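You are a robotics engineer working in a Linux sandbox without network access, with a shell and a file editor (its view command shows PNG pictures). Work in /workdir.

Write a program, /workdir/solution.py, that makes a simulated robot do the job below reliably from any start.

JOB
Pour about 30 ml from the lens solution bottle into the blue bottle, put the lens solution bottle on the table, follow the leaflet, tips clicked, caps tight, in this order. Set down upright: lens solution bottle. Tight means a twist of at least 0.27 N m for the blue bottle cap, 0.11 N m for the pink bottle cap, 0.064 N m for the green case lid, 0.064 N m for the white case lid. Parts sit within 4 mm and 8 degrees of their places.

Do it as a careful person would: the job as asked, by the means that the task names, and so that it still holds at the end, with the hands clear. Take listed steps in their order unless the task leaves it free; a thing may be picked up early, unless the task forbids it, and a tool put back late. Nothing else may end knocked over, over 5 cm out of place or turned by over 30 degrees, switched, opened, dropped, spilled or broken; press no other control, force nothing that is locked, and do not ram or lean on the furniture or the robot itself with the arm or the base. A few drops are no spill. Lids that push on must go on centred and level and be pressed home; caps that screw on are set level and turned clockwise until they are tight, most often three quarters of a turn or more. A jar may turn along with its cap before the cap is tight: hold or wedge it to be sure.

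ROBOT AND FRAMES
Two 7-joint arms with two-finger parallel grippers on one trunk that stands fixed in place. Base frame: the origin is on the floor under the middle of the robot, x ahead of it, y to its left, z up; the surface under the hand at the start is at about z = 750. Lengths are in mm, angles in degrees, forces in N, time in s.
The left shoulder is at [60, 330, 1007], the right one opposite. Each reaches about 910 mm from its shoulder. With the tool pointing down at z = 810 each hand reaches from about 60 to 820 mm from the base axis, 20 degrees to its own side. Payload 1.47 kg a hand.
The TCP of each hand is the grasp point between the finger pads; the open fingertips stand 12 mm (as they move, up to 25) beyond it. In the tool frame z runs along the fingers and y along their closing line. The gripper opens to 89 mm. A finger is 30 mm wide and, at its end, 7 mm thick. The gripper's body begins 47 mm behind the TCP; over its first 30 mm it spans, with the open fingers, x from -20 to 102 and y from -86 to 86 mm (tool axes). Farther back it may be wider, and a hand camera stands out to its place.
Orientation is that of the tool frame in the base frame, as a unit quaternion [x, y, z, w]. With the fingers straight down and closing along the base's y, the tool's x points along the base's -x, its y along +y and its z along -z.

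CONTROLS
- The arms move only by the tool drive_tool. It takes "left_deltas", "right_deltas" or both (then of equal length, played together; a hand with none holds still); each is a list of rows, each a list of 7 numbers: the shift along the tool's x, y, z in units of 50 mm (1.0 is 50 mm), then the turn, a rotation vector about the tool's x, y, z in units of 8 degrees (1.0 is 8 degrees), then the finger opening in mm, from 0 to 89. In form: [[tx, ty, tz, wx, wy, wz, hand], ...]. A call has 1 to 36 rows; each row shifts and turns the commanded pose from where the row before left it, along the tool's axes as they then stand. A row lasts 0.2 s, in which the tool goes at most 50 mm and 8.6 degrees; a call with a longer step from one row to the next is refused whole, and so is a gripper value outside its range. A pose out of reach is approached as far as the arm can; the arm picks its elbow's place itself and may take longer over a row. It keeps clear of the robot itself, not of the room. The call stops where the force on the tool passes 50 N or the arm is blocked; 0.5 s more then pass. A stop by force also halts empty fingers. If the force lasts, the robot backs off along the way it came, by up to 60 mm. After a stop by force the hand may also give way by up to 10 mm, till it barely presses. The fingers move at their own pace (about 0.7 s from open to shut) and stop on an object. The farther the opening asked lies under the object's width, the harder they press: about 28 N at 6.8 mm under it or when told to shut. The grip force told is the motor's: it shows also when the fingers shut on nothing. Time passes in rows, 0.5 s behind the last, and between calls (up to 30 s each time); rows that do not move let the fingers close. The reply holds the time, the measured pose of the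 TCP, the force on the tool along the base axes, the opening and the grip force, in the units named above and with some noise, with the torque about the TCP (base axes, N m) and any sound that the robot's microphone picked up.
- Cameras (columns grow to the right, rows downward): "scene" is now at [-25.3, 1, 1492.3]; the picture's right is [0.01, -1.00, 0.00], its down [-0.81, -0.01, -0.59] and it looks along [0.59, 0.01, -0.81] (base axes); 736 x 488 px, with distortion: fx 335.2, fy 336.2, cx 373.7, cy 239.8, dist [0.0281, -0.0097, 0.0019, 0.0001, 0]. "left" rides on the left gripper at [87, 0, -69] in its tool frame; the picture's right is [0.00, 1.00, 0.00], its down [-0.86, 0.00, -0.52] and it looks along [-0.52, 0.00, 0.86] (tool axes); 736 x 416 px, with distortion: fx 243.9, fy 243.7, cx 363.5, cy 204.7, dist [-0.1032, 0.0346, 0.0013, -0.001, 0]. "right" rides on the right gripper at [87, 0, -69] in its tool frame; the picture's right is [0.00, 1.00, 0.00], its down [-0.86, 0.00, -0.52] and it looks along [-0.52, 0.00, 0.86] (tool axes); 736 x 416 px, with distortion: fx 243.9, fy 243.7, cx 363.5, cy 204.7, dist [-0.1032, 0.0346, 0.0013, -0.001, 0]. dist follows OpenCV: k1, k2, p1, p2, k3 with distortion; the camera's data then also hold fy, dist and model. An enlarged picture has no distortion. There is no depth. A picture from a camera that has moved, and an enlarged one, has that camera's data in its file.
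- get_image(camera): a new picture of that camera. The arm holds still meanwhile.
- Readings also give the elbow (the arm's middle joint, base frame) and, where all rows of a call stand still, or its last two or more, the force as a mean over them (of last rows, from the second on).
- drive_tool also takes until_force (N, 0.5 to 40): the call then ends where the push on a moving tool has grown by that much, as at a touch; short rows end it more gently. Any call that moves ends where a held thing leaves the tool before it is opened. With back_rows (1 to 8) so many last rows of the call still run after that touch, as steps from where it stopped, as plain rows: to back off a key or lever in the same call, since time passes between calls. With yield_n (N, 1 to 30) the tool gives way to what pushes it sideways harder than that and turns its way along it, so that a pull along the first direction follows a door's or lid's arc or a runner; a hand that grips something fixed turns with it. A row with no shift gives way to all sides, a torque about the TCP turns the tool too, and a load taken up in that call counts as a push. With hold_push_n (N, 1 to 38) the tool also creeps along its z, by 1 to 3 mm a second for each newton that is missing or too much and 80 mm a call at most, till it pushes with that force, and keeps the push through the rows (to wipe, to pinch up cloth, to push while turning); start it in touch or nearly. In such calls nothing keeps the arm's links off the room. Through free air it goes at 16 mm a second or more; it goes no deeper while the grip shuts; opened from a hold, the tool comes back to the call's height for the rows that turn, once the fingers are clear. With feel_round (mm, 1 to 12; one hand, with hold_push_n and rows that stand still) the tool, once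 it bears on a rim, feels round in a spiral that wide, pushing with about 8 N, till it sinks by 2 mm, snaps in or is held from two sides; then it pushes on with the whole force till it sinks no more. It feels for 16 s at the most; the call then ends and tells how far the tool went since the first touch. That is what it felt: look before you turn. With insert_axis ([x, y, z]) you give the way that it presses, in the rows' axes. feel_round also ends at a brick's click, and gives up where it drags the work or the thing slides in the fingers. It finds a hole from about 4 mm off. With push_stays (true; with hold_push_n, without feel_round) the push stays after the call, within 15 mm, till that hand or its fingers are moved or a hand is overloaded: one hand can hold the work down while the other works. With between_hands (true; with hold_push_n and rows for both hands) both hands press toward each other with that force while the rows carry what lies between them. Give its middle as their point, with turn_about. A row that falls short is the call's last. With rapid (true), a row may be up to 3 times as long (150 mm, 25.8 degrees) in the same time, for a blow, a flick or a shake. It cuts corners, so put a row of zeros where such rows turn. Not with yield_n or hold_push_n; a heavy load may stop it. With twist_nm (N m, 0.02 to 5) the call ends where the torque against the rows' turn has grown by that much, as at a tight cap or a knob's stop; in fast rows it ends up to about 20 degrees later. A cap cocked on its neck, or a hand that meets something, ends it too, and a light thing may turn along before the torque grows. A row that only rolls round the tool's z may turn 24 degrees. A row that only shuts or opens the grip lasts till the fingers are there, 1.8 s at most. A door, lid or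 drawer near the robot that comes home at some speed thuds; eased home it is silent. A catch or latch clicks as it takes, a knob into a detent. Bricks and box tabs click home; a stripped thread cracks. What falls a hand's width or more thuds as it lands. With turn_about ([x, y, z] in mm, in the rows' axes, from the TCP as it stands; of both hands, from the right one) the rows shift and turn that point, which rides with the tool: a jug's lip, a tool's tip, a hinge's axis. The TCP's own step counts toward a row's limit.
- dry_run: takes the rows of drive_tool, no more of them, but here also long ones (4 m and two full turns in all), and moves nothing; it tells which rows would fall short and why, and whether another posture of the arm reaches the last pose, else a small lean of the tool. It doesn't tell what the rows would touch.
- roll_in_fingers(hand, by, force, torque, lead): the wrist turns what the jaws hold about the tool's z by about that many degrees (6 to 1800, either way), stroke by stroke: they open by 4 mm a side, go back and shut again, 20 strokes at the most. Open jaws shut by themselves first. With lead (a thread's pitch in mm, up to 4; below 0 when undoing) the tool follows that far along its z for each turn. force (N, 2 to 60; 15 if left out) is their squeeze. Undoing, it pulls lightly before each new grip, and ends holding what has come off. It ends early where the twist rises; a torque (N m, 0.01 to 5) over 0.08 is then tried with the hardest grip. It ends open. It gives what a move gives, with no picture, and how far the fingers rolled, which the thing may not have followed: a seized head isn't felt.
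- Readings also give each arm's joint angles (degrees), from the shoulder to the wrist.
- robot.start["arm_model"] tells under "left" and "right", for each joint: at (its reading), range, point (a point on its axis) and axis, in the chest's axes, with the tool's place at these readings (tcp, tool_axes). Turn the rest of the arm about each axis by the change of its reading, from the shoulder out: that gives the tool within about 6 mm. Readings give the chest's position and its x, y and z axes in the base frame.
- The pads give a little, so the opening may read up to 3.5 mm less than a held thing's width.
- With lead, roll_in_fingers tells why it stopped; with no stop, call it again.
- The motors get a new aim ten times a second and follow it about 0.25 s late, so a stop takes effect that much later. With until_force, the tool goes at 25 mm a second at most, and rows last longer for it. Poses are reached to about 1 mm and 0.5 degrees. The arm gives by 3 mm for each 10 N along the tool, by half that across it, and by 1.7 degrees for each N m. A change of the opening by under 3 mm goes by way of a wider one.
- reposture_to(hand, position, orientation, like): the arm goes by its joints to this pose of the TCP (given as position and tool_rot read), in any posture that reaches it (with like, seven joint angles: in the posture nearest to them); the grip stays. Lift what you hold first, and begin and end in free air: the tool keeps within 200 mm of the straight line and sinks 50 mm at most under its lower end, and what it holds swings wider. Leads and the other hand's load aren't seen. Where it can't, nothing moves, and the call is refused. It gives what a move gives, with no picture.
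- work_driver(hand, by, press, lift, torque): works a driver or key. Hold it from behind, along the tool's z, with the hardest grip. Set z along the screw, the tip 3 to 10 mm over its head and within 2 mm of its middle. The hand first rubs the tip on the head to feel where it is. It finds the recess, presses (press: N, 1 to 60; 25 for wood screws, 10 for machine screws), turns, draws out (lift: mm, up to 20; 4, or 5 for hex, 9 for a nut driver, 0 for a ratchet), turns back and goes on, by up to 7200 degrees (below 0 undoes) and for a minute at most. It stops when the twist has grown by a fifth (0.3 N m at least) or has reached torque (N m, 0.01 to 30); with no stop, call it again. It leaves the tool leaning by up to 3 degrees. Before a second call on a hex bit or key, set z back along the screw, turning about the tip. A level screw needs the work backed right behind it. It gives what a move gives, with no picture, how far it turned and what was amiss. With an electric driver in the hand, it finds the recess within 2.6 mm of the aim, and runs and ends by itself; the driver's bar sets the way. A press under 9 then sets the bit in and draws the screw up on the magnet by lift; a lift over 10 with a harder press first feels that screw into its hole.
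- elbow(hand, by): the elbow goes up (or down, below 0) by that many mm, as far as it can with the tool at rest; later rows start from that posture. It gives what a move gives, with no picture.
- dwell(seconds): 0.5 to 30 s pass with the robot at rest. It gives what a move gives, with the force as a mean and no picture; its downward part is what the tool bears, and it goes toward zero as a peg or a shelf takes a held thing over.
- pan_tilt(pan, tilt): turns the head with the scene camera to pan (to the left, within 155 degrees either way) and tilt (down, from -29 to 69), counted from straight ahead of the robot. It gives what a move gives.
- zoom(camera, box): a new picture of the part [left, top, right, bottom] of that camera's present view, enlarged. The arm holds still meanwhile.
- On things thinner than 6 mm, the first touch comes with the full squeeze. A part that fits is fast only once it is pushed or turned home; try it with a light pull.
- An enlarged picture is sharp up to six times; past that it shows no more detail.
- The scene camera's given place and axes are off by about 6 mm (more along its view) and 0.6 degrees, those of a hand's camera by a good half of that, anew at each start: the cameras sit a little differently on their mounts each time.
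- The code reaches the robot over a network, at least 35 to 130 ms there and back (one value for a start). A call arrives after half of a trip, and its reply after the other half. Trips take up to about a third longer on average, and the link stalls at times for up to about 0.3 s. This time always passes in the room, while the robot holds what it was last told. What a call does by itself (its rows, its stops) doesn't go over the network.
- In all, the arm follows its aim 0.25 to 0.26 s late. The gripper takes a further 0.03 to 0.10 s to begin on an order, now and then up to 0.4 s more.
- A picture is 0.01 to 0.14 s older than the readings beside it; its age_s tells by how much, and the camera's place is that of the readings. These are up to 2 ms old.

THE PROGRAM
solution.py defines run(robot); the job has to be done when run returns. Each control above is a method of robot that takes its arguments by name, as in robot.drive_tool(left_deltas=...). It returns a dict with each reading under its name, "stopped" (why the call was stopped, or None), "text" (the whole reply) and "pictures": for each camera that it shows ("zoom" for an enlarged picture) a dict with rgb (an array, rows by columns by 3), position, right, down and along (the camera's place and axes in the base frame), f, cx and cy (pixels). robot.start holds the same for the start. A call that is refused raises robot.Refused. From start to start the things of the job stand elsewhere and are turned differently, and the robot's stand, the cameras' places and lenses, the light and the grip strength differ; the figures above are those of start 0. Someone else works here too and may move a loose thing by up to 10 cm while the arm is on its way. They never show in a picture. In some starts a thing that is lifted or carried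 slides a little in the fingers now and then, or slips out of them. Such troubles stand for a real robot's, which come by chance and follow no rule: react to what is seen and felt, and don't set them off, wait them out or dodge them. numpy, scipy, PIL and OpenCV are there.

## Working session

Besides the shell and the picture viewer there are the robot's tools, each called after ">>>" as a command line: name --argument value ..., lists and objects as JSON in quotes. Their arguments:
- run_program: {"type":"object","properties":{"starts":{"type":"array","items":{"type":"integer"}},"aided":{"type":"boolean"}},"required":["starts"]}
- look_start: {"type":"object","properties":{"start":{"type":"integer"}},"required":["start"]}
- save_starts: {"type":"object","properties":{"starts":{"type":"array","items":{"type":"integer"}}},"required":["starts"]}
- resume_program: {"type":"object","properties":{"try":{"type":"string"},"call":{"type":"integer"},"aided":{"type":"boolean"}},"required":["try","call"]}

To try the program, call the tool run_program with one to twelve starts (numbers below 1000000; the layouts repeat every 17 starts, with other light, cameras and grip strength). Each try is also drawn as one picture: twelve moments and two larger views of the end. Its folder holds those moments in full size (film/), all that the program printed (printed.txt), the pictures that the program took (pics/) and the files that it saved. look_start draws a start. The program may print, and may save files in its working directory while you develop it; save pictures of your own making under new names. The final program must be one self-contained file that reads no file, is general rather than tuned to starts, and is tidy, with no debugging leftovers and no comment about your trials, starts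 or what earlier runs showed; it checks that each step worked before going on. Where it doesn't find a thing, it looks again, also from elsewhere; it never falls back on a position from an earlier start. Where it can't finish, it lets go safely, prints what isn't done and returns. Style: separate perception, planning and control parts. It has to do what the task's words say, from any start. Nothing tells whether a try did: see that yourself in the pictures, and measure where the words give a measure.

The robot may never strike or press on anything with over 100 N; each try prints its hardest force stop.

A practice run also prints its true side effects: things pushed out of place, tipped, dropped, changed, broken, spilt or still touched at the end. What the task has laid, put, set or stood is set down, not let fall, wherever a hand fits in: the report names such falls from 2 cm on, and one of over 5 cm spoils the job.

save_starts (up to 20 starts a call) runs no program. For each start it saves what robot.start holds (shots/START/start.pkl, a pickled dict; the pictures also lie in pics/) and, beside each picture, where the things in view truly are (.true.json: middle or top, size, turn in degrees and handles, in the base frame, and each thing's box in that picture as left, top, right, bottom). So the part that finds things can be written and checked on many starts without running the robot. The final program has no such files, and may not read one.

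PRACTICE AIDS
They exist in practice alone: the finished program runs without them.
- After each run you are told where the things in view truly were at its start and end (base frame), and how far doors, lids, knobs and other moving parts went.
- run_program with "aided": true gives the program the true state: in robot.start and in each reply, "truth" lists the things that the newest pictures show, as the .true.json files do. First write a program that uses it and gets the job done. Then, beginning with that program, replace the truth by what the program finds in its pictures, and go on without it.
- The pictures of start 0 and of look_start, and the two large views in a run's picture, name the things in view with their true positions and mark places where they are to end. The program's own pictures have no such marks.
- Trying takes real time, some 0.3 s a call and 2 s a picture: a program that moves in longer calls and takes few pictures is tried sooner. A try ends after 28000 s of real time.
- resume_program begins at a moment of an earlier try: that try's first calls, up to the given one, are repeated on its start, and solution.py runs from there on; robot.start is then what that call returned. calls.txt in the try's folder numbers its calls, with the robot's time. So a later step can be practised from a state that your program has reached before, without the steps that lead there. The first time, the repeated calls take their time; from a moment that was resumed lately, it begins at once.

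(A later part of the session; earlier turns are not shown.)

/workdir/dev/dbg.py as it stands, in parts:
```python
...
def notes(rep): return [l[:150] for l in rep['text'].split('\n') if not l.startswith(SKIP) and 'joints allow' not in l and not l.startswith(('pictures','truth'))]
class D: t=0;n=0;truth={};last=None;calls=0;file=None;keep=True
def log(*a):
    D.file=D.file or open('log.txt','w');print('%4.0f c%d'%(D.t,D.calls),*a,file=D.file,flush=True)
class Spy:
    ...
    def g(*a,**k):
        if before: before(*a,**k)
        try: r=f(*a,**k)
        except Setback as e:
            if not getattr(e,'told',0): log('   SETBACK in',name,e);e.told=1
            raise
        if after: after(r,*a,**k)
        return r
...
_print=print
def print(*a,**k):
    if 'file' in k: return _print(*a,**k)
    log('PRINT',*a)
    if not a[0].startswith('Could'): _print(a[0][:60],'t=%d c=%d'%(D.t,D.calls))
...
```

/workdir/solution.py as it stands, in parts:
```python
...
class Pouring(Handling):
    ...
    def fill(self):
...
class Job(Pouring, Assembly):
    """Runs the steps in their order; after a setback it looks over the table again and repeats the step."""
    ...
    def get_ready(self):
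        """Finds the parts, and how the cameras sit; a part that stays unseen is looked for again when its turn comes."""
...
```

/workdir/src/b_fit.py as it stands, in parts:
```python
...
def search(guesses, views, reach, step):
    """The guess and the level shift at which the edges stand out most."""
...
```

```bash
cd /workdir; cat src/e_handling.py; ls runs/042_start10 | head -20; head -c 1500 runs/042_start10/calls.txt | head -3
```

```text
# =============================================================================
# Control: looking, taking and putting down with two hands
# =============================================================================

class Handling:
    """The two hands, what they know of the world, and the moves that all steps are made of."""

    def __init__(self, robot):
        self.robot = robot
        self.hands = {name: Hand(robot, name) for name in SIDE}
        self.world = None

    def other(self, hand):
        return next(other for other in self.hands.values() if other is not hand)

    def stances(self):
        return {name: hand.stance for name, hand in self.hands.items()}

    def room(self, hand, *ignored):
        return Room(self.world, self.other(hand).stance, ignored)

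    def thing(self, name):
        if name not in self.world.things:
            raise Setback(f"the {name} was not found")
        return self.world.things[name]

    # ----- Moving

    def start_course(self, course):
        """Takes the course's hand to its first working pose."""
        if course is None:
            raise Setback("no arm has a clear way")
        hand = self.hands[course.end.chain.name]
        hand.travel(course.path, opening=None if hand.load else course.width)
        return hand

    def go(self, hand, pose, *ignored):
        lowest = carrying_height(hand.stance, self.world) if hand.load else TRAVEL_HEIGHT
        self.start_course(best_course(hand.stance, [(0, [pose])], self.room(hand, *ignored), lowest))

    def check_way(self, hand, path, *ignored):
        if not walk(hand.stance, path, self.room(hand, *ignored), 0.5):
            raise Setback(f"there is no room for the {hand.name} hand")

    def park(self, hand):
        """Takes an empty hand out of the way; where no straight path will do, it rises and goes by its joints."""
        if flat_distance(hand.p, PARKED[hand.name].p) > 20:
            course = best_course(hand.stance, [(0, [PARKED[hand.name]])], self.room(hand))
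            if course:
                hand.move(*course.path)
            else:
                hand.follow([hand.stance.within_reach(hand.aim.at_height(max(hand.p[2], 1100.0)))], speed=20.0)
        hand.untwist()
        if hand.opening != OPEN:
            hand.grip(OPEN)

    def park_empty_hands(self):
        for hand in sorted(self.hands.values(), key=lambda hand: -hand.p[2]):
            if not hand.load:
                self.park(hand)

    # ----- Looking

    def survey(self, attempt):
        """Looks over the whole table and finds the parts that are neither held nor seated."""
        views = []
        for hand in self.hands.values():
            own = [hand.glance().without([hand.held])] if hand.load else []
            for pose in () if hand.load else survey_poses(hand.name, attempt):
                course = best_course(hand.stance, [(0, [pose])], self.room(hand), pose.p[2])
                if course:
                    own.append(self.start_course(course).glance())
            for view in own:
                view.hide_spheres(*self.other(hand).stance.spheres())
            if not self.world:
                hand.camera.board_colour = board_colour(own)
            if not hand.load:
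                self.park(hand)
            views += own
        world = self.world or find_workplace(views)
        if world.board.match < 0.2:
            raise Setback("the work board was not found")
        held = [hand.load.name for hand in self.hands.values() if hand.load]
        find_parts([name for name in PARTS if name not in (*held, *world.seated)], views, world)
        if not self.world:
            world.clutter = find_clutter(world)
        self.world = world

    def calibrate_camera(self, hand):
        caddy, views = self.thing("caddy"), []
        for options in calibration_options(hand.name, caddy):
            course = best_course(hand.stance, options, self.room(hand))
            if course:
                views.append(unobstructed(self.start_course(course).look(caddy.top, 95), caddy, self.world.others()))
        self.park(hand)
        camera = copy.copy(hand.camera)
        caddy = calibrate(hand.camera, views, caddy) if len(views) > 2 else replace(caddy, match=0.0)
        if caddy.match < 0.5 or min(refine(caddy, [view], reach=1.0).match for view in views) < 0.4:
            hand.camera.shift, hand.camera.twist = camera.shift, camera.twist
            self.world.doubt("caddy")
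            raise Setback("the views of the caddy do not agree")
        self.world.update(caddy)

    def view_of_part(self, hand, thing, reach):
        view = hand.look(thing.middle, max(1.2 * thing.shape.radius, 0.55 * thing.shape.height) + reach + 5)
        view.hide_spheres(*self.other(hand).stance.spheres())
        held = [hand.held for hand in self.hands.values() if hand.load]
        return unobstructed(view, thing, self.world.others(thing.name) + held)

    def accept(self, found):
        if found.match < (0.35 if found.shape in (BOTTLE, LENS_BOTTLE) else 0.55):
            self.world.doubt(found.name)
            raise Setback(f"the {found.name} is not where it was")
        return self.world.update(found)

    def locate(self, hand, name, reach):
        """Takes a close look at a part where it was last seen."""
        thing = self.thing(name)
        view = self.view_of_part(hand, thing, reach)
        if thing.shape is CASE and hand.load and hand.load.shape is LID:
            return self.accept(locate_by_cup(thing, hand.load.paint, view, reach))
        if thing.shape.rests and name not in self.world.seated and reach > 4:
            return self.accept(locate_loose(thing, [view], reach, self.world))
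        return self.accept(locate(thing, [view], reach))

    def examine(self, name):
        """Finds how a fallen part rests. That takes several views: in one, it can pass for its mirror image."""
        thing, views = self.thing(name), []
        for side in (0, 110, 250):
            hand = self.start_course(viewing_course(self.stances(), thing, self.world, range(side - 30, side + 31, 15)))
            views.append(self.view_of_part(hand, thing, 15))
            self.park(hand)
        return self.accept(max(fits_by_rest(thing, views, 15, self.world), key=lambda fit: fit.match))

    def inspect(self, name):
        """Sends a hand to take a close look at a part."""
        hand = self.start_course(viewing_course(self.stances(), self.thing(name), self.world))
        found = self.locate(hand, name, 12 if name == "caddy" else 6)
        self.park(hand)
        return found

    def view_of_load(self, hand):
        held = hand.held
        return hand.look(held.middle - 4 * UP, max(held.shape.radius, 0.5 * held.shape.height) + 16)

    def check_load(self, hand):
        """Looks at the held part and notes how it has slid in the fingers; tells whether that could be made out."""
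        if hand.load.shape is LENS_BOTTLE:
            view = hand.glance()
            seen = track_glass(hand.held, view, hand.R).seen_from(hand.p, hand.R)
            if seen.match > 0.5 and np.any(np.abs(seen.top - hand.load.top) > (1.6, 9.0, 3.0)):
                hand.load = seen
            return seen.match > 0.5
        view, before = self.view_of_load(hand), hand.load_look
        seen = slid_down(before.carried(hand.p, hand.R), view).seen_from(hand.p, hand.R)
        slide, swivel = seen.middle - before.middle, before.R @ turn_between(before.R, seen.R)
        clear = seen.match > 0.6 * before.match
        if clear and max(np.linalg.norm(slide), np.linalg.norm(swivel)) > 1.0:
            hand.load, hand.load_look = hand.load.moved(slide, swivel), before.moved(slide, swivel)
        return clear

    def require_firm_hold(self, hand):
        if not self.check_load(hand) and self.world.attempt < 4:
            raise Setback(f"the {hand.load.name} has shifted in the fingers")

    # ----- Taking and putting down

    def take(self, course, name):
        """Picks up a part along a planned course; returns the hand."""
        hand, expected = self.start_course(course), self.thing(name)
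        heading, tilt = course.end.pose.heading, course.end.pose.tilt
        thing = self.locate(hand, name, 18)
        if abs(thing.lean - expected.lean) > 20:
            raise Setback(f"the {name} does not rest as it seemed to")
        pose = grasp_pose(thing, heading, tilt)
        before = hand.stance.within_reach(before_grasp(thing, pose))
        self.check_way(hand, [before, pose], name)
        hand.move(before, speed=15.0)
        try:
            if hand.touch(pose, 6.0, speed=5.0):
                raise Setback(f"the fingers met something at the {name}")
            if thing.shape is not LENS_BOTTLE and not thing.fallen:
                thing = self.locate(hand, name, 4)
            pose = grasp_pose(thing, heading, tilt)
            hand.settle(pose, within=0.7)
            self.close_on(hand, thing)
        except Setback:
            hand.move(before, speed=10.0)
            raise
        load = thing.seen_from(hand.p, hand.R)
        hand.load, hand.load_width = load.moved(-load.at(grip_for(thing).height * UP) * (0, 1, 0)), hand.width
        del self.world.things[name]
        if thing.shape is not LENS_BOTTLE:
            view = self.view_of_load(hand)
            hand.load_look = as_first_held(hand.held, view).seen_from(hand.p, hand.R)
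        hand.move(pose.raised(30), speed=8.0)
        return hand

    def close_on(self, hand, thing):
        opening = hand.opening
        if abs(hand.grip(0.0) - grip_for(thing).held) > 3.0:
            hand.grip(opening)
            raise Setback(f"the fingers did not close on the {thing.name}")

    def let_go(self, hand, thing):
        """Opens the fingers and draws them clear of the part, which now stands as given."""
        width = release_width(hand.stance)
        hand.load = None
        self.world.update(thing)
        hand.grip(width)
        hand.move(hand.stance.within_reach(before_grasp(thing, hand.aim)), speed=10.0)

    def put_down(self, hand, targets):
        """Stands the held part on the first of some free places that the hand can reach."""
        self.check_load(hand)
        for target in targets:
            course = put_course(hand.stance, target, 0.0, self.room(hand))
            if course:
                break
        else:
            raise Setback(f"there is no place for the {hand.load.name}")
        self.start_course(course)
        if not hand.touch(course.poses[-1].raised(-25), 3.0, speed=3.0):
            hand.move(course.poses[0], speed=8.0)
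            raise Setback(f"the {target.name} did not meet the table")
        highest = target.p[2] + 5 + 5 * min(self.world.attempt, 2)
        if hand.held.lowest > highest and self.check_load(hand) and hand.held.lowest > highest:
            hand.move(course.poses[0], speed=8.0)
            raise Setback(f"something is in the way under the {target.name}")
        reach = 8 + min(hand.held.lean, 14)
        self.let_go(hand, replace(target, p=at_height(hand.held.middle, target.p[2]), match=1.0))
        self.locate(hand, target.name, reach)

    def move_part(self, name, targets, tilts=ANY_GRIP):
        course, target = transfer(self.stances(), self.thing(name), targets, 0.0, self.world, tilts)
        hand = self.take(course, name)
        self.put_down(hand, [target, *targets])
        self.park(hand)

    def stand_up(self, name):
        """Stands a fallen part on its foot; what the hand cannot turn in one go takes another round."""
        for _ in range(4):
            if not (self.thing(name).fallen and self.examine(name).fallen):
                return
            self.move_part(name, resting_places(self.thing(name), self.world))
        raise Setback(f"the {name} does not stay upright")
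calls.txt
film
film.png
log.txt
pics
printed.txt
solution.py
v001.pk
v002.pk
v003.pk
v004.pk
v005.pk
v006.pk
v007.pk
v008.pk
v009.pk
v010.pk
v011.pk
v012.pk
v013.pk
1 2.8 s reposture_to
2 5.5 s reposture_to
3 5.6 s dry_run
```

```bash
cd /workdir; python3 - <<'E'
import glob,re,numpy as np
for f in sorted(glob.glob('runs/0[34]*/log.txt')):
    last=None
    for l in open(f):
        m=re.search(r'load (.*?) (True|False) (.*) true \[(.*?)\] lean (\S+) w (\S+)',l)
        if m:
            v=np.array(m.group(4).split(),float)
            s=re.search(r's(-?[\d.]+)',m.group(3))
            fit=m.group(3)
            big=np.linalg.norm(v)>3.5 or (s and abs(float(s.group(1)))>2.5) or ('[' in fit and np.linalg.norm(np.array(fit.split('[')[1].strip(']').split(),float))>3.5)
            if big and (m.group(1),f)!=last: print(f[5:-8],l[:11],m.group(1),m.group(2),fit,v,m.group(5)); last=(m.group(1),f)
        if 'slipped' in l and 'PRINT' in l: print(f[5:-8],l.strip()[:120])
E
```

```text
033_start0 613 c363 PRINT Could not seat the blue tip at attempt 3: the blue tip slipped out of the fingers
033_start5 760 c467 PRINT Could not seat the pink tip at attempt 2: the pink tip slipped out of the fingers
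034_start1 472 c246 PRINT Could not seat the pink bottle at attempt 1: the pink bottle slipped out of the fingers
034_start1 1354 c842   white lid False m0.40/0.73 s11.9 [-0.18 -0.25  0.1 ] 0/0
034_start11 1178 c718   white lid True m0.51/0.84 s12.9 [  0.25  -0.7  -13.35] 0/1
034_start3  424 c226   blue bottle True m0.53/0.83 s-2.9 [-1.11  0.15  2.82] 0/3
034_start3  973 c607   case False m0.42/0.91 s3.5 [-0.01  0.01 -1.2 ] 0/0
034_start3 1256 c823   white lid True m0.64/0.79 s13.2 [ -0.89  -0.4  -14.56] 0/1
034_start4 1148 c749   white lid False m0.50/0.83 s11.9 [-0.15 -0.23 -0.4 ] 0/2
034_start4 1355 c879 PRINT Could not seat the white lid at attempt 7: the white lid slipped out of the fingers
034_start5 479 c265 PRINT Could not seat the pink bottle at attempt 1: the pink bottle slipped out of the fingers
034_start5  767 c454   pink cap True m1.00/0.98 s-2.9 [ 0.24 -0.5   0.15] 0/0
034_start5 1360 c889   white lid True m0.56/0.61 s12.4 [  0.17   0.22 -13.65] 0/2
034_start6 1323 c888   white lid True m0.52/0.75 s12.1 [  0.27   0.   -13.67] 0/1
034_start7 1423 c932   white lid False m0.38/0.71 s12.4 [-0.18 -0.16  0.4 ] 0/0
035_start12 1064 c783 PRINT Could not seat the case at attempt 1: the case slipped out of the fingers
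035_start17 1342 c1002  white lid False m0.20/1.00 s-6.8 [ -0.26   0.15 -23.6 ] 0/32
035_start18  185 c127   lens bottle True m0.71 [-0.65  0.    4.  ] [ 0.73  0.76 -0.94] 2/0
035_start18  719 c462   pink tip True m0.79/0.67 s3.3 [ 0.31 -0.82 -0.57] 0/1
035_start18 1402 c1045  green lid True m1.00/0.98 s-2.6 [ 0.87 -0.5  -0.8 ] 0/2
035_start22 528 c316 PRINT Could not seat the blue tip at attempt 1: the blue tip slipped out of the fingers
035_start3 1129 c816   case False m0.49/0.90 s3.8 [-0.37 -0.38  1.48] 0/0
037_start10  223 c139   blue tip True m1.00/1.00 s-0.3 [-6.84 -0.64  3.7 ] 57/124
042_start10  186 c123   lens bottle False m0.41 [-7.   0.  11.7] [-17.95  -0.68   5.06] 1/0
042_start29  186 c126   lens bottle True m0.69 [-3.65  0.   -0.35] [ 0.75  0.47 -0.06] 0/2
```

```bash
cd /workdir; cat dev/vw.py | head -40; python3 dev/vw.py 2 042_10:18 042_10:19 042_10:28 042_10:23
```

```text
# usage: vw.py cols  run:n[:thing] ...   overlays of believed things
exec(open('/workdir/dev/env.py').read())
DELTA={}
def fixpose(p,run):
    if run[:3]>'031': return
    d=pickle.load(open('/workdir/shots/%s/start.pkl'%run.split('start')[1],'rb'));h=p['hand'];q=d['pictures'][h];R0=Rotation.from_quat(d[h+'_tool_rot']).as_matrix()
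    A=lambda q:np.array([q[k] for k in('right','down','along')])
    m=R0.T@(np.array(q['position'])-d[h+'_position'])
    G=[pickle.load(open(f,'rb')) for f in sorted(glob.glob(f'/workdir/runs/{run}/v*.pk'))[:16]] if (run,h) not in DELTA else []
    G=[g for g in G if g['hand']==h]
    if G: DELTA[run,h]=np.linalg.lstsq(np.vstack([np.hstack([g['R'],np.eye(3)]) for g in G]),np.concatenate([g['position']-g['tcp'] for g in G]),rcond=None)[0]
    p['position']=p['tcp']+p['R']@DELTA[run,h][:3]
def lv(run,n):
    p=loadpk(glob.glob(f'/workdir/runs/{run}/v{int(n):03d}.pk')[0]);fixpose(p,run);v=mkview(p,Camera(*p['camera']))
    mk=lambda t:replace(Thing.named(*t[:3]),match=t[3])
    v.things={t[0]:mk(t) for t in p['things']};v.load=p['load'] and mk(p['load']);v.T={t['name']:t for t in p['truth']}
    v.hide_spheres(*p['other'][4])
    if v.load: v.things[v.load.name]=v.load.carried(p['tcp'],p['R'])
    return v
if __name__=='__main__':
    ims=[]
    for a in sys.argv[2:]:
        run,n,*nm=a.split(':');v=lv(run.replace('_','_start'),n)
        ts=[v.things[x.replace('_',' ')] for x in nm if x!='fit']
        if 'fit' in nm: ts=[locate(t,[unobstructed(v,t,[o for o in v.things.values() if o is not t])],5) for t in ts]
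        im=draw(v,ts) if nm else v.rgb;ims.append(cv2.resize(im,None,fx=480/im.shape[1],fy=480/im.shape[1],interpolation=cv2.INTER_AREA))
    tile(ims,int(sys.argv[1]))
```

View /workdir/pics/t.png

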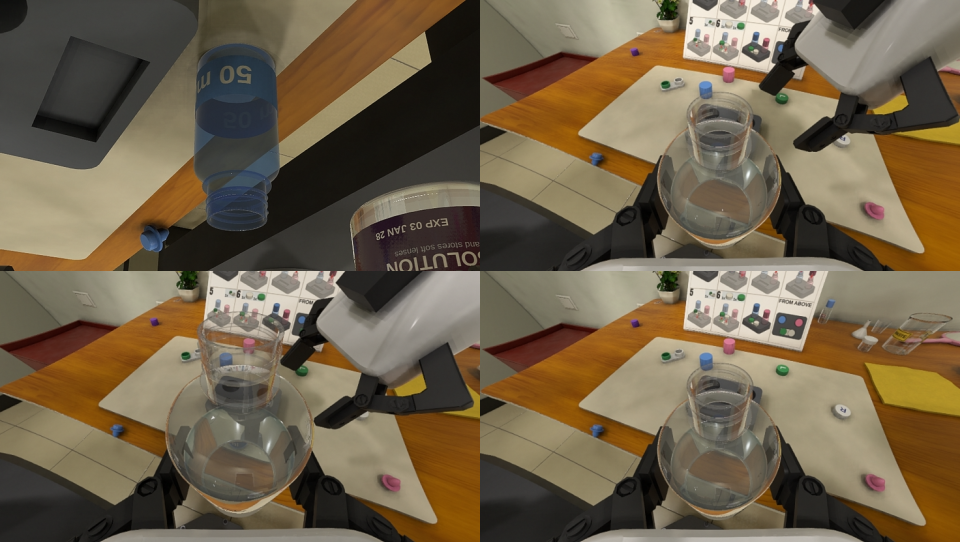

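```bash
cd /workdir; for r in 035_start12 035_start22 034_start1 034_start5; do grep -B4 -A6 -m1 "left the tool\|slipped" runs/$r/log.txt | cut -c1-170; echo; done; cat dev/probe.sh; cat dev/p_topple.py | head -20
```

```text
1053 c772  v105 see case m0.96 at [614.8  -66.53 767.  ] err [-0.2  -0.53  0.  ] lean 0/0 yaw -0.2 moved 2.5
1056 c774   touch False short [-0.4  -0.37 -0.43] F [ 0.   0.1 -0.2]
1058 c776  v106 see case m0.94 at [614.68 -66.35 767.  ] err [-0.32 -0.35  0.  ] lean 0/0 yaw -0.2 moved 0.2
1059 c777   grip 62.8 28.4 [0.26 0.05 0.03]
1064 c783    ! drive_tool stopped in row 9 (right hand): the held thing left the tool; the commanded pose is now the measured one
1064 c783    SETBACK in move the case slipped out of the fingers
1064 c783 PRINT Could not seat the case at attempt 1: the case slipped out of the fingers
1128 c824 survey caddy 1/0.55 white lid 2/0.76 green lid 1/0.67 lens bottle 1/0.38 blue bottle 1/1.00 pink bottle 1/1.00 blue tip 1/1.00 pink tip 1/1.00 blue cap 1/1.00 p
1128 c828 take case right h92 t0 cost 0.5
1140 c832  v114 see case m0.97 at [614.17 -63.68 767.  ] err [ 0.17 -0.68  0.  ] lean 0/0 yaw -0.1 moved 1.0
1143 c834   touch False short [ 0.93  0.88 -0.63] F [-1.  -0.9 -0.3]

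 516 c305  v72 see blue tip m0.96 at [462.54  61.98 770.  ] err [-0.46 -0.02  0.  ] lean 0/0 moved 3.9
 520 c307   touch False short [0.56 0.22 0.43] F [ 0.6 -0.5 -0.1]
 521 c309  v73 see blue tip m0.75 at [462.65  61.57 770.  ] err [-0.35 -0.43  0.  ] lean 0/0 moved 0.4
 525 c313   grip 11.9 28.1 [-0.2  -0.16  0.09]
 528 c316    SETBACK in move the blue tip slipped out of the fingers
 528 c316 PRINT Could not seat the blue tip at attempt 1: the blue tip slipped out of the fingers
 529 c318    ! drive_tool stopped in row 1 (left hand): the held thing left the tool; the commanded pose is now the measured one
 529 c318    SETBACK in move the left arm was held up: stopped in row 1 (left hand): the held thing left the tool; the commanded pose is now the measured one
 529 c318 PRINT Could not seat the blue tip at attempt 2: the left arm was held up: stopped in row 1 (left hand): the held thing left the tool; the commanded pose is now 
 597 c359 survey caddy 1/0.68 blue cap 1/0.69 green lid 1/0.64 white lid 1/0.96 pink cap 1/0.77 case 1/0.52 pink tip 1/0.84 lens bottle 1/0.69 blue bottle 1/1.00 pink bot
 597 c361 take blue tip left h30 t0 cost 0.2

 456 c234  v65 see pink bottle m0.71 at [317.5   31.26 796.  ] err [-0.5   0.26  0.  ] lean 0/0 moved 5.8
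 462 c236   touch False short [-0.5  -0.06  0.65] F [ 0.2  1.  -0.7]
 463 c238  v66 see pink bottle m0.67 at [317.61  31.35 796.  ] err [-0.39  0.35  0.  ] lean 0/0 moved 0.1
 466 c241   grip 34.8 28.0 [-0.06 -0.09 -0.02]
 472 c246    ! drive_tool stopped in row 11 (left hand): the held thing left the tool; the commanded pose is now the measured one
 472 c246    SETBACK in move the pink bottle slipped out of the fingers
 472 c246 PRINT Could not seat the pink bottle at attempt 1: the pink bottle slipped out of the fingers
 536 c280 survey caddy 1/0.78 white lid 0/1.00 blue cap 1/0.69 blue tip 1/0.84 pink tip 0/0.87 green lid 1/0.42 case 1/0.46 pink cap 2/0.65 lens bottle 1/0.60 blue bottle
 536 c280 take pink bottle right h20 t0 cost 0.1
 546 c284  v74 see pink bottle m0.75 at [336.43 -17.08 796.  ] err [ 0.43 -0.08  0.  ] lean 0/0 moved 0.5
 552 c286   touch False short [ 0.27  0.18 -0.05] F [ 0.3  0.3 -1.3]

 466 c255  v73 see pink bottle m0.78 at [ 618.5  -169.35  796.  ] err [ 0.5  -0.35  0.  ] lean 0/0 moved 6.0
 471 c257   touch False short [ 0.4   0.25 -0.05] F [-0.7 -0.5 -0.7]
 472 c259  v74 see pink bottle m0.83 at [ 618.98 -169.27  796.  ] err [ 0.98 -0.27  0.  ] lean 0/0 moved 0.5
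 474 c260   grip 35.0 27.5 [-0.06 -0.16 -0.04]
 479 c265    ! drive_tool stopped in row 9 (right hand): the held thing left the tool; the commanded pose is now the measured one
 479 c265    SETBACK in move the pink bottle slipped out of the fingers
 479 c265 PRINT Could not seat the pink bottle at attempt 1: the pink bottle slipped out of the fingers
 546 c301 survey caddy 1/0.65 blue cap 1/0.60 pink cap 1/0.67 blue tip 1/0.71 green lid 2/0.58 white lid 1/0.79 pink tip 1/0.73 case 0/0.43 lens bottle 2/0.46 blue bottle
 546 c301 take pink bottle right h20 t0 cost 0.1
 556 c305  v82 see pink bottle m0.82 at [ 591.31 -148.25  796.  ] err [ 0.31 -0.25  0.  ] lean 0/0 moved 0.8
 561 c307   touch False short [-0.21 -0.45  1.75] F [ 0.6  0.4 -0.4]

#!/bin/bash
# usage: dev/probe.sh < body ; builds solution.py from src modules (without the job's run) + debug helpers + body
cd /workdir; cat $(ls src/*.py | grep -v z_) dev/dbg.py - > solution.py
def topple(s,name,grip_tilt,tilt):
    t=s.thing(name);places=standing_places(t,s.world,vec(430,0,0),70)
    hand=s.take(transfer(s.stances(),t,places,0,s.world,(grip_tilt,))[0],name)
    opts=[]
    for tg in places[:4]:
        for h in range(0,360,20):
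            p=pose_with(hand.load.middle,tg.p+60*UP,h,tilt);p=p.raised(tg.p[2]+6-hand.load.carried(p.p,p.R).lowest)
            opts.append((0,[p.raised(40),p]))
    c=best_course(hand.stance,opts,s.room(hand),900);s.start_course(c);hand.touch(c.poses[-1].raised(-10),3.,3.)
    th=hand.held;hand.load=None;hand.grip(hand.width+12);hand.move(hand.aim.raised(60),speed=10.);s.park(hand)
    s.world.things[name]=replace(th,match=0.)
def fix(s,name):
    if not s.world.attempt: s.survey(1)
    s.inspect(name);s.stand_up(name);r=s.inspect(name)
    if r.fallen: raise Setback('still fallen')
def once(f):
    done=[]
    def g():
        if not done: done.append(1);f()
    return g
```

```bash
cd /workdir; grep -n "def slid_down" -B22 -A50 src/b_survey.py; cat src/h_job.py
```

```text
277-def locate_by_cup(case, colour, view, reach):
278-    """The case, shifted so that one of its cups is just where a near view shows it."""
279-    cup = Thing("cup", CUP_RIMS[colour], colour, case.at(CUPS[colour]))
280-    found = locate(cup, [view], reach)
281-    return replace(case.moved(found.p - cup.p), match=found.match)
282-
283-
284-def top_patterns(thing, view, slides):
285-    """The tints seen on a part's top if it lay lower by each of some lengths, as unit vectors."""
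286-    colours = view.sample(thing.at(square_grid(12, 0.6) + thing.shape.height * UP) - slides[:, None, None] * UP)
287-    tints = np.ma.masked_invalid(colours / (colours.mean(axis=-1, keepdims=True) + 0.05))
288-    return unit((tints - tints.mean(axis=1, keepdims=True)).filled(0.0).reshape(len(slides), -1))
289-
290-
291-def as_first_held(held, view):
292-    """How a part that has just been gripped appears to sit; later views of it are compared with this."""
293-    held = refine(held, [view], freedoms(np.eye(3), np.eye(3)[:2], 0.5, 1.0))
294-    if held.paint == "white" and not held.fallen:
295-        return replace(held, match=1.0, pattern=top_patterns(held, view, np.zeros(1))[0])
296-    return held
297-
298-
299:def slid_down(held, view):
300-    """A held part fitted to a view by letting it slide straight down between the pads; the case may also swivel."""
301-    if held.pattern is not None:
302-        slides = np.arange(-8.0, 10.0, 0.25)
303-        scores = top_patterns(held, view, slides) @ held.pattern
304-        return replace(held.moved(-slides[scores.argmax()] * UP), match=scores.max())
305-    swivels, axes = ([0], []) if held.shape.round else (range(-15, 16, 3), [UP])
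306-    guesses = [held.moved(-slide * UP, swivel * UP) for slide in range(-3, 18) for swivel in swivels]
307-    return refine(search(guesses, [view], 0.0, 1.0), [view], freedoms([UP], axes))
308-
309-
310-def track_glass(held, view, R):
311-    """The held lens bottle fitted to the thin lines of its outline; it may slide and swing between the pads."""
312-    for step, reach, swings in ((1.0, 14.0, range(-15, 16, 3)), (0.35, 1.5, (-2, -1, 0, 1, 2))):
313-        shifts, found = square_grid(reach, step) @ R.T[[0, 2, 1]], []
314-        for swing in swings:
315-            guess = held.moved(0, swing * R[:, 1])
316-            guess = guess.moved(held.top - guess.top)
317-            points, normals = silhouette([guess.at(solid) for solid in held.shape.solids], view.eye, 2.0)
318-            clear = (points - guess.p) @ guess.R[:, 2] > 60
319-            rim, rim_normals = points_along(guess.at(circle(11, held.shape.height)), view.eye, 1.0)
320-            scores = view.alignment(np.vstack([points[clear], rim]) + shifts[:, None],
321-                                    np.vstack([normals[clear], rim_normals])).mean(axis=1)
322-            found.append(replace(guess.moved(shifts[scores.argmax()]), match=scores.max()))
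323-        held = max(found, key=lambda guess: guess.match)
324-    return held


# =============================================================================
# Control: the whole job
# =============================================================================

class Job(Pouring, Assembly):
    """Runs the steps in their order; after a setback it looks over the table again and repeats the step."""

    ATTEMPTS = 8

    def steps(self):
        def each(words, action, *names):
            return [(words.format(name), functools.partial(action, name)) for name in names]

        return [
            ("find the parts", self.get_ready),
            ("pour 30 ml into the blue bottle", self.fill),
            ("stand the lens bottle on the table", self.stand_lens_bottle),
            *each("seat the {}", self.seat, "blue bottle", "pink bottle", "blue tip", "pink tip", "blue cap", "pink cap"),
            *each("tighten the {}", self.tighten_cap, "blue cap", "pink cap"),
            *each("seat the {}", self.seat, "case", "green lid"),
            *each("tighten the {}", self.tighten_lid, "green lid"),
            *each("seat the {}", self.seat, "white lid"),
            *each("tighten the {}", self.tighten_lid, "white lid"),
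            ("check the finished set", self.check_result),
        ]

    def carry_out(self):
        steps = self.steps()
        try:
            while steps and self.achieve(*steps[0]):
                del steps[0]
        finally:
            self.achieve("clear the hands", self.clear_hands)
        print("Not done: " + "; ".join(words for words, _ in steps) if steps else "The job is done.")

    def achieve(self, words, action):
        for attempt in range(self.ATTEMPTS):
            try:
                if self.world:
                    self.world.attempt = attempt
                if attempt:
                    self.park_empty_hands()
                    self.survey(attempt)
                    self.clear_hands()
                action()
                return True
            except (Setback, self.robot.Refused) as setback:
                print(f"Could not {words} at attempt {attempt + 1}: {setback}")
        return False

    def clear_hands(self):
        self.park_empty_hands()
        for hand in self.hands.values():
            if hand.load:
                self.put_down(hand, resting_places(hand.held, self.world))
                self.park(hand)

    def get_ready(self):
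        """Finds the parts, and how the cameras sit; a part that stays unseen is looked for again when its turn comes."""
        if not self.world:
            for hand in self.hands.values():
                hand.untwist()
            self.survey(0)
        for name in PARTS if self.world.attempt < 2 else ():
            self.thing(name)
        for hand in self.hands.values():
            if not hand.camera.shift.any():
                self.calibrate_camera(hand)

    def check_result(self):
        for name in ("lens bottle", *TIGHT):
            self.inspect(name)


def run(robot):
    Job(robot).carry_out()
```

```bash
cd /workdir; cat > dev/p_slip.py <<'E'
class Spy2(Spy):
    def __getattr__(s,k):
        f=Spy.__getattr__(s,k)
        def call(**kw):
            if D.calls==115 and k=='drive_tool':
                rows=kw['left_deltas'];pickle.dump(rows,open('rows.pk','wb'))
                for i in range(0,len(rows),2):
                    r=s.r.drive_tool(left_deltas=rows[i:i+2]);g=s.r.get_image(camera='scene');T={t['name']:t for t in g['truth']}
                    L=T.get('lens solution bottle');P=T.get('pink bottle')
                    _print(i,r['time'],r['left_position'],L and np.array(L['centre'])-r['left_position'],L and L['centre'],P and P['centre'],r['left_width'],r['left_grip_force'],notes(r))
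                raise SystemExit
            return f(**kw)
        return call
def run(robot):
    j=Job(Spy2(robot))
    try: j.get_ready();j.world.attempt=0;j.fill()
    except SystemExit: pass
E
cat src/*.py dev/dbg.py dev/p_slip.py > solution.py
```

```text
(no output)
```

>>> run_program --starts '[10]' --aided true

```text
start 10: the program crashed; ended at 182 s after 122 calls; force stops 0; side effects: solution is still touched; picture: runs/043_start10/film.png
truly, at the start (base frame, mm): lens solution bottle middle [498.0, 467.0, 828.0], turned 84.0 degrees; blue bottle middle [330.0, -29.0, 796.0], turned 151.0 degrees; table top [715.0, 130.0, 750.0], turned -90.0 degrees; travel caddy middle [419.0, -11.0, 772.0], turned -90.0 degrees; pink bottle middle [318.0, 73.0, 796.0], turned -7.0 degrees; twin case middle [538.0, 181.0, 767.0], turned -45.0 degrees; blue dropper tip middle [274.0, 206.0, 758.0], turned 130.0 degrees; blue bottle cap middle [530.0, 75.0, 775.0], turned 47.0 degrees; pink dropper tip middle [345.0, -280.0, 770.0], turned 144.0 degrees; pink bottle cap middle [622.0, 42.0, 775.0], turned 137.0 degrees; green case lid middle [577.0, -117.0, 764.0], turned 176.0 degrees; white case lid middle [480.0, -249.0, 764.0], turned 74.0 degrees; cream work board middle [474.0, -11.0, 754.0], turned -90.0 degrees
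truly, at the end (base frame, mm): lens solution bottle middle [253.0, -55.0, 909.0], turned 36.0 degrees; blue bottle middle [330.0, -29.0, 796.0], turned 151.0 degrees; table top [715.0, 130.0, 750.0], turned -90.0 degrees; travel caddy middle [419.0, -11.0, 772.0], turned -90.0 degrees; twin case middle [538.0, 181.0, 767.0], turned -45.0 degrees; blue dropper tip middle [274.0, 206.0, 758.0], turned 130.0 degrees; blue bottle cap middle [530.0, 75.0, 775.0], turned 47.0 degrees; pink dropper tip middle [345.0, -280.0, 770.0], turned 144.0 degrees; pink bottle cap middle [622.0, 42.0, 775.0], turned 137.0 degrees; green case lid middle [577.0, -117.0, 764.0], turned 176.0 degrees; white case lid middle [480.0, -249.0, 764.0], turned 74.0 degrees; cream work board middle [474.0, -11.0, 754.0], turned -90.0 degrees
truly, parts that move: lens solution bottle flip lid turns from 0 (shut) to 150 (open) degrees: -0 at the start, -0 to -0 on the way, -0 at the end
Traceback (most recent call last):
  File "solution.py", line 2373, in run
    try: j.get_ready();j.world.attempt=0;j.fill()
                                         ~~~~~~^^
  File "solution.py", line 1969, in fill
    self.require_firm_hold(hand)
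    ~~~~~~~~~~~~~~~~~~~~~~^^^^^^
  File "solution.py", line 1860, in require_firm_hold
    raise Setback(f"the {hand.load.name} has shifted in the fingers")
<run_path>.Setback: the lens bottle has shifted in the fingers
```

```bash
cd /workdir; cat runs/043_start10/log.txt | cut -c1-200; tail -18 runs/043_start10/calls.txt
```

```text
  61 c39 survey caddy 2/0.58 white lid 2/0.70 blue cap 1/0.53 blue tip 3/0.54 green lid 1/0.43 pink tip 1/0.60 lens bottle 2/0.45 pink cap 2/0.54 case 1/0.41 blue bottle 2/0.47 pink bottle 1/0.47 95
 104 c66 cal left [-0.34  1.95  3.85] [-0.01  0.03  0.21] m0.92 at [419.42 -11.29 771.57] err [ 0.42 -0.29 -0.43] lean 0/0 yaw 0.2
 143 c94 cal right [-1.77 -2.04  0.1 ] [-0.22  0.02 -0.44] m0.91 at [419.32 -11.19 772.07] err [ 0.32 -0.19  0.07] lean 0/0 yaw 0.7
 143 c98 take lens bottle left h70 t70 cost 0.1
 153 c102  v17 see lens bottle m0.89 at [498.34 467.43 828.5 ] err [0.34 0.43 0.5 ] lean 0/0 moved 1.2
 158 c104   touch False short [ 0.58 -0.29 -0.55] F [0.9 0.1 0.2]
 159 c105   grip 66.8 28.1 [ 0.14 -0.07  0.19]
 172 c114    ! drive_tool heard: thud, thud
 180 c119    MOVED pink bottle [318.  73. 796.] -> [316. 379.  18.] tilt 90
 180 c119  v18 see blue bottle m0.87 at [330.67 -28.52 796.  ] err [0.67 0.48 0.  ] lean 0/0 moved 2.2
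 181 c121  v19 load lens bottle False m0.40 [-7.35 -0.    8.05] true [-16.51   0.44   4.68] lean 1/1 w 66.8
105 159.3 s drive_tool
106 161.1 s drive_tool
107 161.6 s dry_run
108 161.8 s dry_run
109 162.1 s dry_run
110 162.3 s dry_run
111 162.6 s dry_run
112 162.8 s dry_run
113 162.9 s dry_run
114 172.0 s drive_tool
115 172.2 s dry_run
116 172.3 s dry_run
117 178.7 s drive_tool
118 179.8 s dwell
119 179.9 s zoom
120 181.1 s dwell
121 181.2 s get_image
122 182.3 s drive_tool
```

```bash
cd /workdir; sed -i "s/if D.calls==115 and k=='drive_tool':/if k=='drive_tool' and D.job.hands['left'].load and len(kw.get('left_deltas',()))>20:/" dev/p_slip.py; cat src/*.py dev/dbg.py dev/p_slip.py > solution.py
```

```text
(no output)
```

>>> run_program --starts '[10]' --aided true

```text
start 10: the program ran to its end; ended at 185 s after 148 calls; force stops 0; side effects: solution is still touched; picture: runs/044_start10/film.png
truly, at the start (base frame, mm): lens solution bottle middle [498.0, 467.0, 828.0], turned 84.0 degrees; blue bottle middle [330.0, -29.0, 796.0], turned 151.0 degrees; table top [715.0, 130.0, 750.0], turned -90.0 degrees; travel caddy middle [419.0, -11.0, 772.0], turned -90.0 degrees; pink bottle middle [318.0, 73.0, 796.0], turned -7.0 degrees; twin case middle [538.0, 181.0, 767.0], turned -45.0 degrees; blue dropper tip middle [274.0, 206.0, 758.0], turned 130.0 degrees; blue bottle cap middle [530.0, 75.0, 775.0], turned 47.0 degrees; pink dropper tip middle [345.0, -280.0, 770.0], turned 144.0 degrees; pink bottle cap middle [622.0, 42.0, 775.0], turned 137.0 degrees; green case lid middle [577.0, -117.0, 764.0], turned 176.0 degrees; white case lid middle [480.0, -249.0, 764.0], turned 74.0 degrees; cream work board middle [474.0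, -11.0, 754.0], turned -90.0 degrees
truly, at the end (base frame, mm): lens solution bottle middle [253.0, -58.0, 925.0], turned 33.0 degrees; blue bottle middle [330.0, -29.0, 796.0], turned 151.0 degrees; table top [715.0, 130.0, 750.0], turned -90.0 degrees; travel caddy middle [419.0, -11.0, 772.0], turned -90.0 degrees; pink bottle middle [318.0, 73.0, 796.0], turned -7.0 degrees; twin case middle [538.0, 181.0, 767.0], turned -45.0 degrees; blue dropper tip middle [274.0, 206.0, 758.0], turned 130.0 degrees; blue bottle cap middle [530.0, 75.0, 775.0], turned 47.0 degrees; pink dropper tip middle [345.0, -280.0, 770.0], turned 144.0 degrees; pink bottle cap middle [622.0, 42.0, 775.0], turned 137.0 degrees; green case lid middle [577.0, -117.0, 764.0], turned 176.0 degrees; white case lid middle [480.0, -249.0, 764.0], turned 74.0 degrees; cream work board middle [474.0, -11.0, 754.0], turned -90.0 degrees
truly, parts that move: lens solution bottle flip lid turns from 0 (shut) to 150 (open) degrees: -0 at the start, -0 to -0 on the way, -0 at the end
0 164.9 [496.8, 460.4, 884.2] [2.2 5.6 3.8] [499.0, 466.0, 888.0] [318.0, 73.0, 796.0] 66.8 28.1 []
2 166.0 [495.6, 461.4, 920.6] [2.4 5.6 3.4] [498.0, 467.0, 924.0] [318.0, 73.0, 796.0] 66.8 28.2 []
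4 167.0 [491.2, 453.5, 923.0] [1.8 5.5 4. ] [493.0, 459.0, 927.0] [318.0, 73.0, 796.0] 66.8 27.7 []
6 168.2 [471.0, 412.8, 923.6] [3.  5.2 3.4] [474.0, 418.0, 927.0] [318.0, 73.0, 796.0] 66.8 27.6 []
8 169.5 [452.4, 371.1, 922.7] [2.6 4.9 4.3] [455.0, 376.0, 927.0] [318.0, 73.0, 796.0] 66.8 27.5 []
10 170.7 [432.8, 329.0, 923.6] [3.2 5.  3.4] [436.0, 334.0, 927.0] [318.0, 73.0, 796.0] 66.8 27.9 []
12 171.8 [412.6, 288.0, 923.1] [3.4 5.  3.9] [416.0, 293.0, 927.0] [318.0, 73.0, 796.0] 66.8 28.0 []
14 173.3 [391.1, 245.6, 923.3] [3.9 4.4 3.7] [395.0, 250.0, 927.0] [318.0, 73.0, 796.0] 66.8 27.9 []
16 174.4 [371.9, 204.2, 922.0] [4.1 3.8 4. ] [376.0, 208.0, 926.0] [318.0, 73.0, 796.0] 66.8 28.0 []
18 175.5 [352.0, 163.1, 922.7] [4.  2.9 3.3] [356.0, 166.0, 926.0] [318.0, 73.0, 796.0] 66.8 27.9 []
20 176.6 [331.0, 120.7, 924.2] [5.  3.3 3.8] [336.0, 124.0, 928.0] [318.0, 73.0, 796.0] 66.8 27.8 []
22 177.8 [312.0, 79.3, 922.7] [5.  3.7 3.3] [317.0, 83.0, 926.0] [318.0, 73.0, 796.0] 66.8 27.6 []
24 179.2 [292.3, 38.3, 922.1] [4.7 2.7 3.9] [297.0, 41.0, 926.0] [318.0, 73.0, 796.0] 66.8 27.4 []
26 180.9 [273.8, -4.6, 923.1] [5.2 1.6 3.9] [279.0, -3.0, 927.0] [318.0, 73.0, 796.0] 66.8 28.2 []
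28 182.3 [253.7, -46.2, 923.9] [5.3 2.2 3.1] [259.0, -44.0, 927.0] [318.0, 73.0, 796.0] 66.8 27.9 []
30 183.7 [247.2, -59.5, 923.7] [5.8 1.5 3.3] [253.0, -58.0, 927.0] [318.0, 73.0, 796.0] 66.8 27.7 []
32 184.6 [247.4, -59.5, 921.5] [5.6 1.5 3.5] [253.0, -58.0, 925.0] [318.0, 73.0, 796.0] 66.8 28.2 []
```

```bash
cd /workdir; cat src/g_assembly.py; grep -A14 "STEP tighten the white lid" runs/042_start3/log.txt | cut -c1-200;  grep -A40 "STEP tighten the white lid" runs/042_start25/log.txt | cut -c1-200
```

```text
# =============================================================================
# Control: the steps of the leaflet
# =============================================================================

TRIES_AT_A_SEAT = 16
TIGHT = {"blue cap": 0.27, "pink cap": 0.11, "green lid": 0.064, "white lid": 0.064}
THREAD_PITCH = 3.0
THREAD_LENGTH = {CAP: 4.0, LID: 3.0}


def is_tight(name, twists):
    """One twist far above what is asked will do, or several that are clearly above it."""
    return twists[-1] > 1.3 * TIGHT[name] + 0.07 or sum(twist > 1.15 * TIGHT[name] + 0.035 for twist in twists) >= 5


class Assembly(Handling):
    """Seats the parts in the caddy and screws the caps and lids tight."""

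    tightened = frozenset()

    def fetch(self, name):
        """Takes a part in a hand that can bring it to its seat, if need be by way of the board's middle."""
        for _ in range(2):
            self.stand_up(name)
            thing, seat = self.thing(name), self.world.in_its_seat(name)
            course, _ = transfer(self.stances(), thing, [seat], SEATS[name].depth, self.world)
            if course:
                return self.take(course, name)
            self.move_part(name, standing_places(thing, self.world, vec(400, 0, 0)))
        raise Setback(f"no arm can bring the {name} to its place")

    def seat(self, name):
        if name in self.world.seated:
            self.confirm_seated(name)
            return
        seat, hand = SEATS[name], self.fetch(name)
        self.start_course(put_course(hand.stance, self.world.in_its_seat(name), seat.depth, self.room(hand)))
        self.locate(hand, seat.base, 12 if seat.base == "caddy" else 6)
        self.require_firm_hold(hand)
        target = self.world.in_its_seat(name)
        self.insert(hand, target)
        self.let_go(hand, target)
        self.world.note_seated(name)
        self.check_seated(self.locate(hand, name, 4))
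        self.park(hand)

    def check_seated(self, thing):
        if flat_distance(thing.p, self.world.in_its_seat(thing.name).p) > 4.0:
            raise Setback(f"the {thing.name} sits off its place")

    def confirm_seated(self, name):
        """A second look at a part that seemed to be amiss; if it really is, it counts as loose again."""
        try:
            self.inspect(name)
        except Setback:
            if self.world.things[name].match == 0.0:
                self.world.note_seated(name, False)
            raise

    def insert(self, hand, target):
        """Lowers the part by touch till it is home; where it catches on a rim, tries again a little to the side."""
        seat, misses = SEATS[target.name], []
        for _ in range(TRIES_AT_A_SEAT):
            pose = pose_holding(hand.load, target, hand.aim.heading).shifted(likely_opening(misses))
            entry = pose.raised(seat.depth + 2.5)
            if not hand.touch(entry.raised(2), 4.0, speed=4.0):
                hand.settle(entry)
                hand.touch(pose.raised(-4 - 0.8 * seat.push), seat.push, speed=1.5)
            if target.shape is TIP and "snap" in hand.reply["text"]:
                return
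            if hand.held.p[2] > target.p[2] + 2.0:
                self.check_load(hand)
            if -3.0 < hand.held.p[2] - target.p[2] < 2.0:
                return
            if hand.held.p[2] < target.p[2]:
                break
            misses.append(hand.held.p - target.p)
            hand.move(hand.aim.at_height(max(entry.p[2], hand.p[2]) + 3), speed=5.0)
        hand.move(hand.aim.at_height(entry.p[2] + 30), speed=8.0)
        raise Setback(f"the {target.name} does not go in")

    def tighten_cap(self, name):
        cap, bottle = self.thing(name), self.thing(name.replace("cap", "bottle"))
        hold, turn = capping_courses(self.stances(), cap, bottle, self.world)
        holder = self.start_course(hold)
        shift = (self.locate(holder, name, 8).p - bottle.p) * (1, 1, 0)
        before, pose = (pose.shifted(shift) for pose in hold.poses)
        holder.move(before, speed=10.0)
        try:
            if holder.touch(pose, 6.0, speed=4.0):
                raise Setback(f"the fingers met something at the {bottle.name}")
            holder.settle(pose, within=0.6)
            self.close_on(holder, bottle)
            self.screw(name, turn)
        finally:
            holder.grip(hold.width)
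            holder.move(before, speed=10.0)
        self.park_empty_hands()

    def tighten_lid(self, name):
        """The caddy holds the case; the push on the lid keeps the caddy from turning, or nearly so."""
        if name not in self.tightened:
            self.screw(name, lid_course(self.stances(), self.thing(name), self.world))
            self.park_empty_hands()
        self.inspect("caddy")

    def screw(self, name, course):
        """Turns a cap or lid clockwise, stroke by stroke, till it is well past the twist that counts as tight."""
        hand = self.start_course(course)
        thing, before = self.locate(hand, name, 6), hand.aim
        start, span = turning_pose(thing, course.poses[1].heading), course.poses[1].heading - course.poses[-1].heading
        twists, turned = [0.0], 0.0
        try:
            hand.move(start.at_height(before.p[2] - 20), speed=10.0)
            if hand.touch(start, 6.0, speed=3.0):
                raise Setback(f"the fingers met something at the {name}")
            hand.settle(start)
            while not is_tight(name, twists):
                if turned > 900:
                    raise Setback(f"the {name} does not get tight")
                hand.move(start, ease=False)
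                self.close_on(hand, thing)
                self.stroke(hand, name, start.turned(-span).raised(-2.5), twists)
                turned += start.heading - hand.aim.heading
                hand.grip(course.width)
            self.tightened |= {name}
        finally:
            lowest = self.world.in_its_seat(name).p[2] - THREAD_LENGTH[thing.shape]
            self.world.update(replace(thing, p=at_height(thing.p, max(thing.p[2] - THREAD_PITCH * turned / 360, lowest))))
            hand.grip(course.width)
            hand.move(hand.aim.at_height(before.p[2]), speed=10.0)
        self.locate(hand, name, 8)

    def stroke(self, hand, name, end, twists):
        """One clockwise stroke under a light push, in small steps once the thread bites; notes the twists."""
        pushed, deeper = hand.aim.at_height(end.p[2]), 0.0
        if twists[-1] < 0.05:
            hand.follow([pushed, end], turn=3.0, ease=False, twist_nm=0.08)
            twists.append(self.twist(hand))
        else:
            hand.move(pushed, ease=False)
        while not is_tight(name, twists) and hand.aim.heading > end.heading + 1:
            deeper = min(deeper + 0.7 * (hand.force[2] < 5.0), 2.8)
            hand.move(replace(end.raised(-deeper), heading=max(hand.aim.heading - 2.5, end.heading)), ease=False)
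            twists.append(self.twist(hand))

    def twist(self, hand):
        readings = [hand.moment[2]]
        while np.mean(readings) > 0.04 and len(readings) < 3:
            hand.hold_still(1)
            readings.append(hand.moment[2])
        return np.mean(readings)
1316 c947 STEP tighten the white lid
1316 c949 screw white lid right h-57..-81
1323 c953  v130 see white lid m0.95 at [ 574.62 -130.87  796.81] err [-0.38  0.13 -0.19] lean 0/0 moved 0.2
1328 c955   touch True short [ 0.68 -0.63  4.46] F [0.  0.4 0.1]
1330 c957    SETBACK in screw the fingers met something at the white lid
1330 c957 PRINT Could not tighten the white lid at attempt 1: the fingers met something at the white lid
1393 c998 survey caddy 1/0.52 lens bottle 4/0.30 blue bottle 1/1.00 pink bottle 1/1.00 blue tip 1/1.00 pink tip 1/1.00 blue cap 1/1.00 pink cap 1/1.00 case 0/1.00 green lid 1/1.00 white lid 0/1.00 73
1393 c1000 screw white lid right h123..99
1409 c1004  v137 see white lid m0.99 at [ 574.62 -131.09  796.81] err [-0.38 -0.09 -0.19] lean 0/0 moved 0.4
1413 c1006   touch False short [0.68 0.19 0.26] F [-0.2  0.2  0. ]
1490 c1065   stroke 0.090 [ 0.   -0.02  0.02  0.04  0.04 -0.01  0.01  0.09] left 0 F [-0.07  0.21  2.98] w 30.7
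1508 c1087   stroke 0.277 [0.01 0.09 0.07 0.1  0.12 0.12 0.11 0.28] left 9 F [-0.59  0.38  5.48] w 30.9
1514 c1092  v138 see white lid m0.95 at [ 575.57 -130.81  794.49] err [-0.43  0.19  0.49] lean 0/0 moved 1.0
1527 c1101  v139 see caddy m0.97 at [ 547.31 -149.73  772.  ] err [ 0.31 -0.73  0.  ] lean 0/0 yaw -0.7 moved 0.5
1533 c1104 STEP check the finished set
1604 c1798 STEP tighten the white lid
1604 c1800 screw white lid left h51..27
1612 c1804  v136 see white lid m0.97 at [363.38 -96.48 797.  ] err [ 0.38 -0.48  0.  ] lean 0/0 moved 0.6
1616 c1806   touch True short [ 0.52 -1.22  4.47] F [0.3 0.3 0.1]
1619 c1808    SETBACK in screw the fingers met something at the white lid
1619 c1808 PRINT Could not tighten the white lid at attempt 1: the fingers met something at the white lid
1686 c1849 survey caddy 1/0.58 lens bottle 1/0.44 blue bottle 1/1.00 pink bottle 1/1.00 blue tip 1/1.00 pink tip 1/1.00 blue cap 1/1.00 pink cap 1/1.00 case 1/1.00 green lid 2/1.00 white lid 2/1.00 74
1686 c1851 screw white lid left h48..24
1702 c1855  v143 see white lid m0.97 at [362.96 -96.6  797.  ] err [-0.04  0.4   0.  ] lean 0/0 moved 1.8
1706 c1857   touch False short [-0.16 -0.1   0.37] F [ 0.5 -0.8 -0.2]
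1786 c1907   stroke 0.257 [ 0.01 -0.01 -0.01  0.04 -0.01 -0.02  0.03  0.26] left 0 F [-0.39 -0.58  4.77] w 30.5
1792 c1912    MOVED blue bottle [295. -63. 800.] -> [301. -55. 800.] tilt 0
1792 c1912    MOVED travel caddy [337. -75. 772.] -> [341. -73. 772.] tilt 0
1792 c1912    MOVED pink bottle [368. -44. 800.] -> [376. -46. 800.] tilt 0
1792 c1912    MOVED blue dropper tip [295. -63. 843.] -> [301. -55. 843.] tilt 0
1792 c1912    MOVED blue bottle cap [295. -63. 842.] -> [301. -55. 842.] tilt 0
1792 c1912    MOVED pink dropper tip [368. -44. 843.] -> [376. -46. 843.] tilt 0
1792 c1912    MOVED pink bottle cap [368. -44. 842.] -> [376. -46. 842.] tilt 0
1792 c1912  v144 see white lid m0.89 at [364.16 -97.82 794.6 ] err [0.16 0.18 0.6 ] lean 0/0 moved 1.7
1807 c1921  v145 see caddy m0.71 at [341.4  -73.17 772.  ] err [ 0.4  -0.17  0.  ] lean 0/0 yaw -0.5 moved 4.9
1814 c1924 STEP check the finished set
1820 c1929  v146 see lens bottle m0.75 at [672.08 352.47 828.5 ] err [0.08 0.47 0.5 ] lean 0/0 moved 1.3
1832 c1938  v147 see blue cap m0.98 at [300.09 -55.3  842.29] err [-0.91 -0.3   0.29] lean 0/0 moved 1.1
1845 c1947  v148 see pink cap m1.00 at [375.14 -46.14 842.23] err [-0.86 -0.14  0.23] lean 0/0 moved 1.7
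1859 c1956  v149 see green lid m0.94 at [ 326.06 -101.53  794.67] err [0.06 0.47 0.67] lean 0/0 moved 0.8
1874 c1965  v150 see white lid m0.97 at [363.95 -97.56 794.6 ] err [-0.05  0.44  0.6 ] lean 0/0 moved 0.7
1881 c1968 STEP clear the hands
1881 c1968 PRINT The job is done.
```

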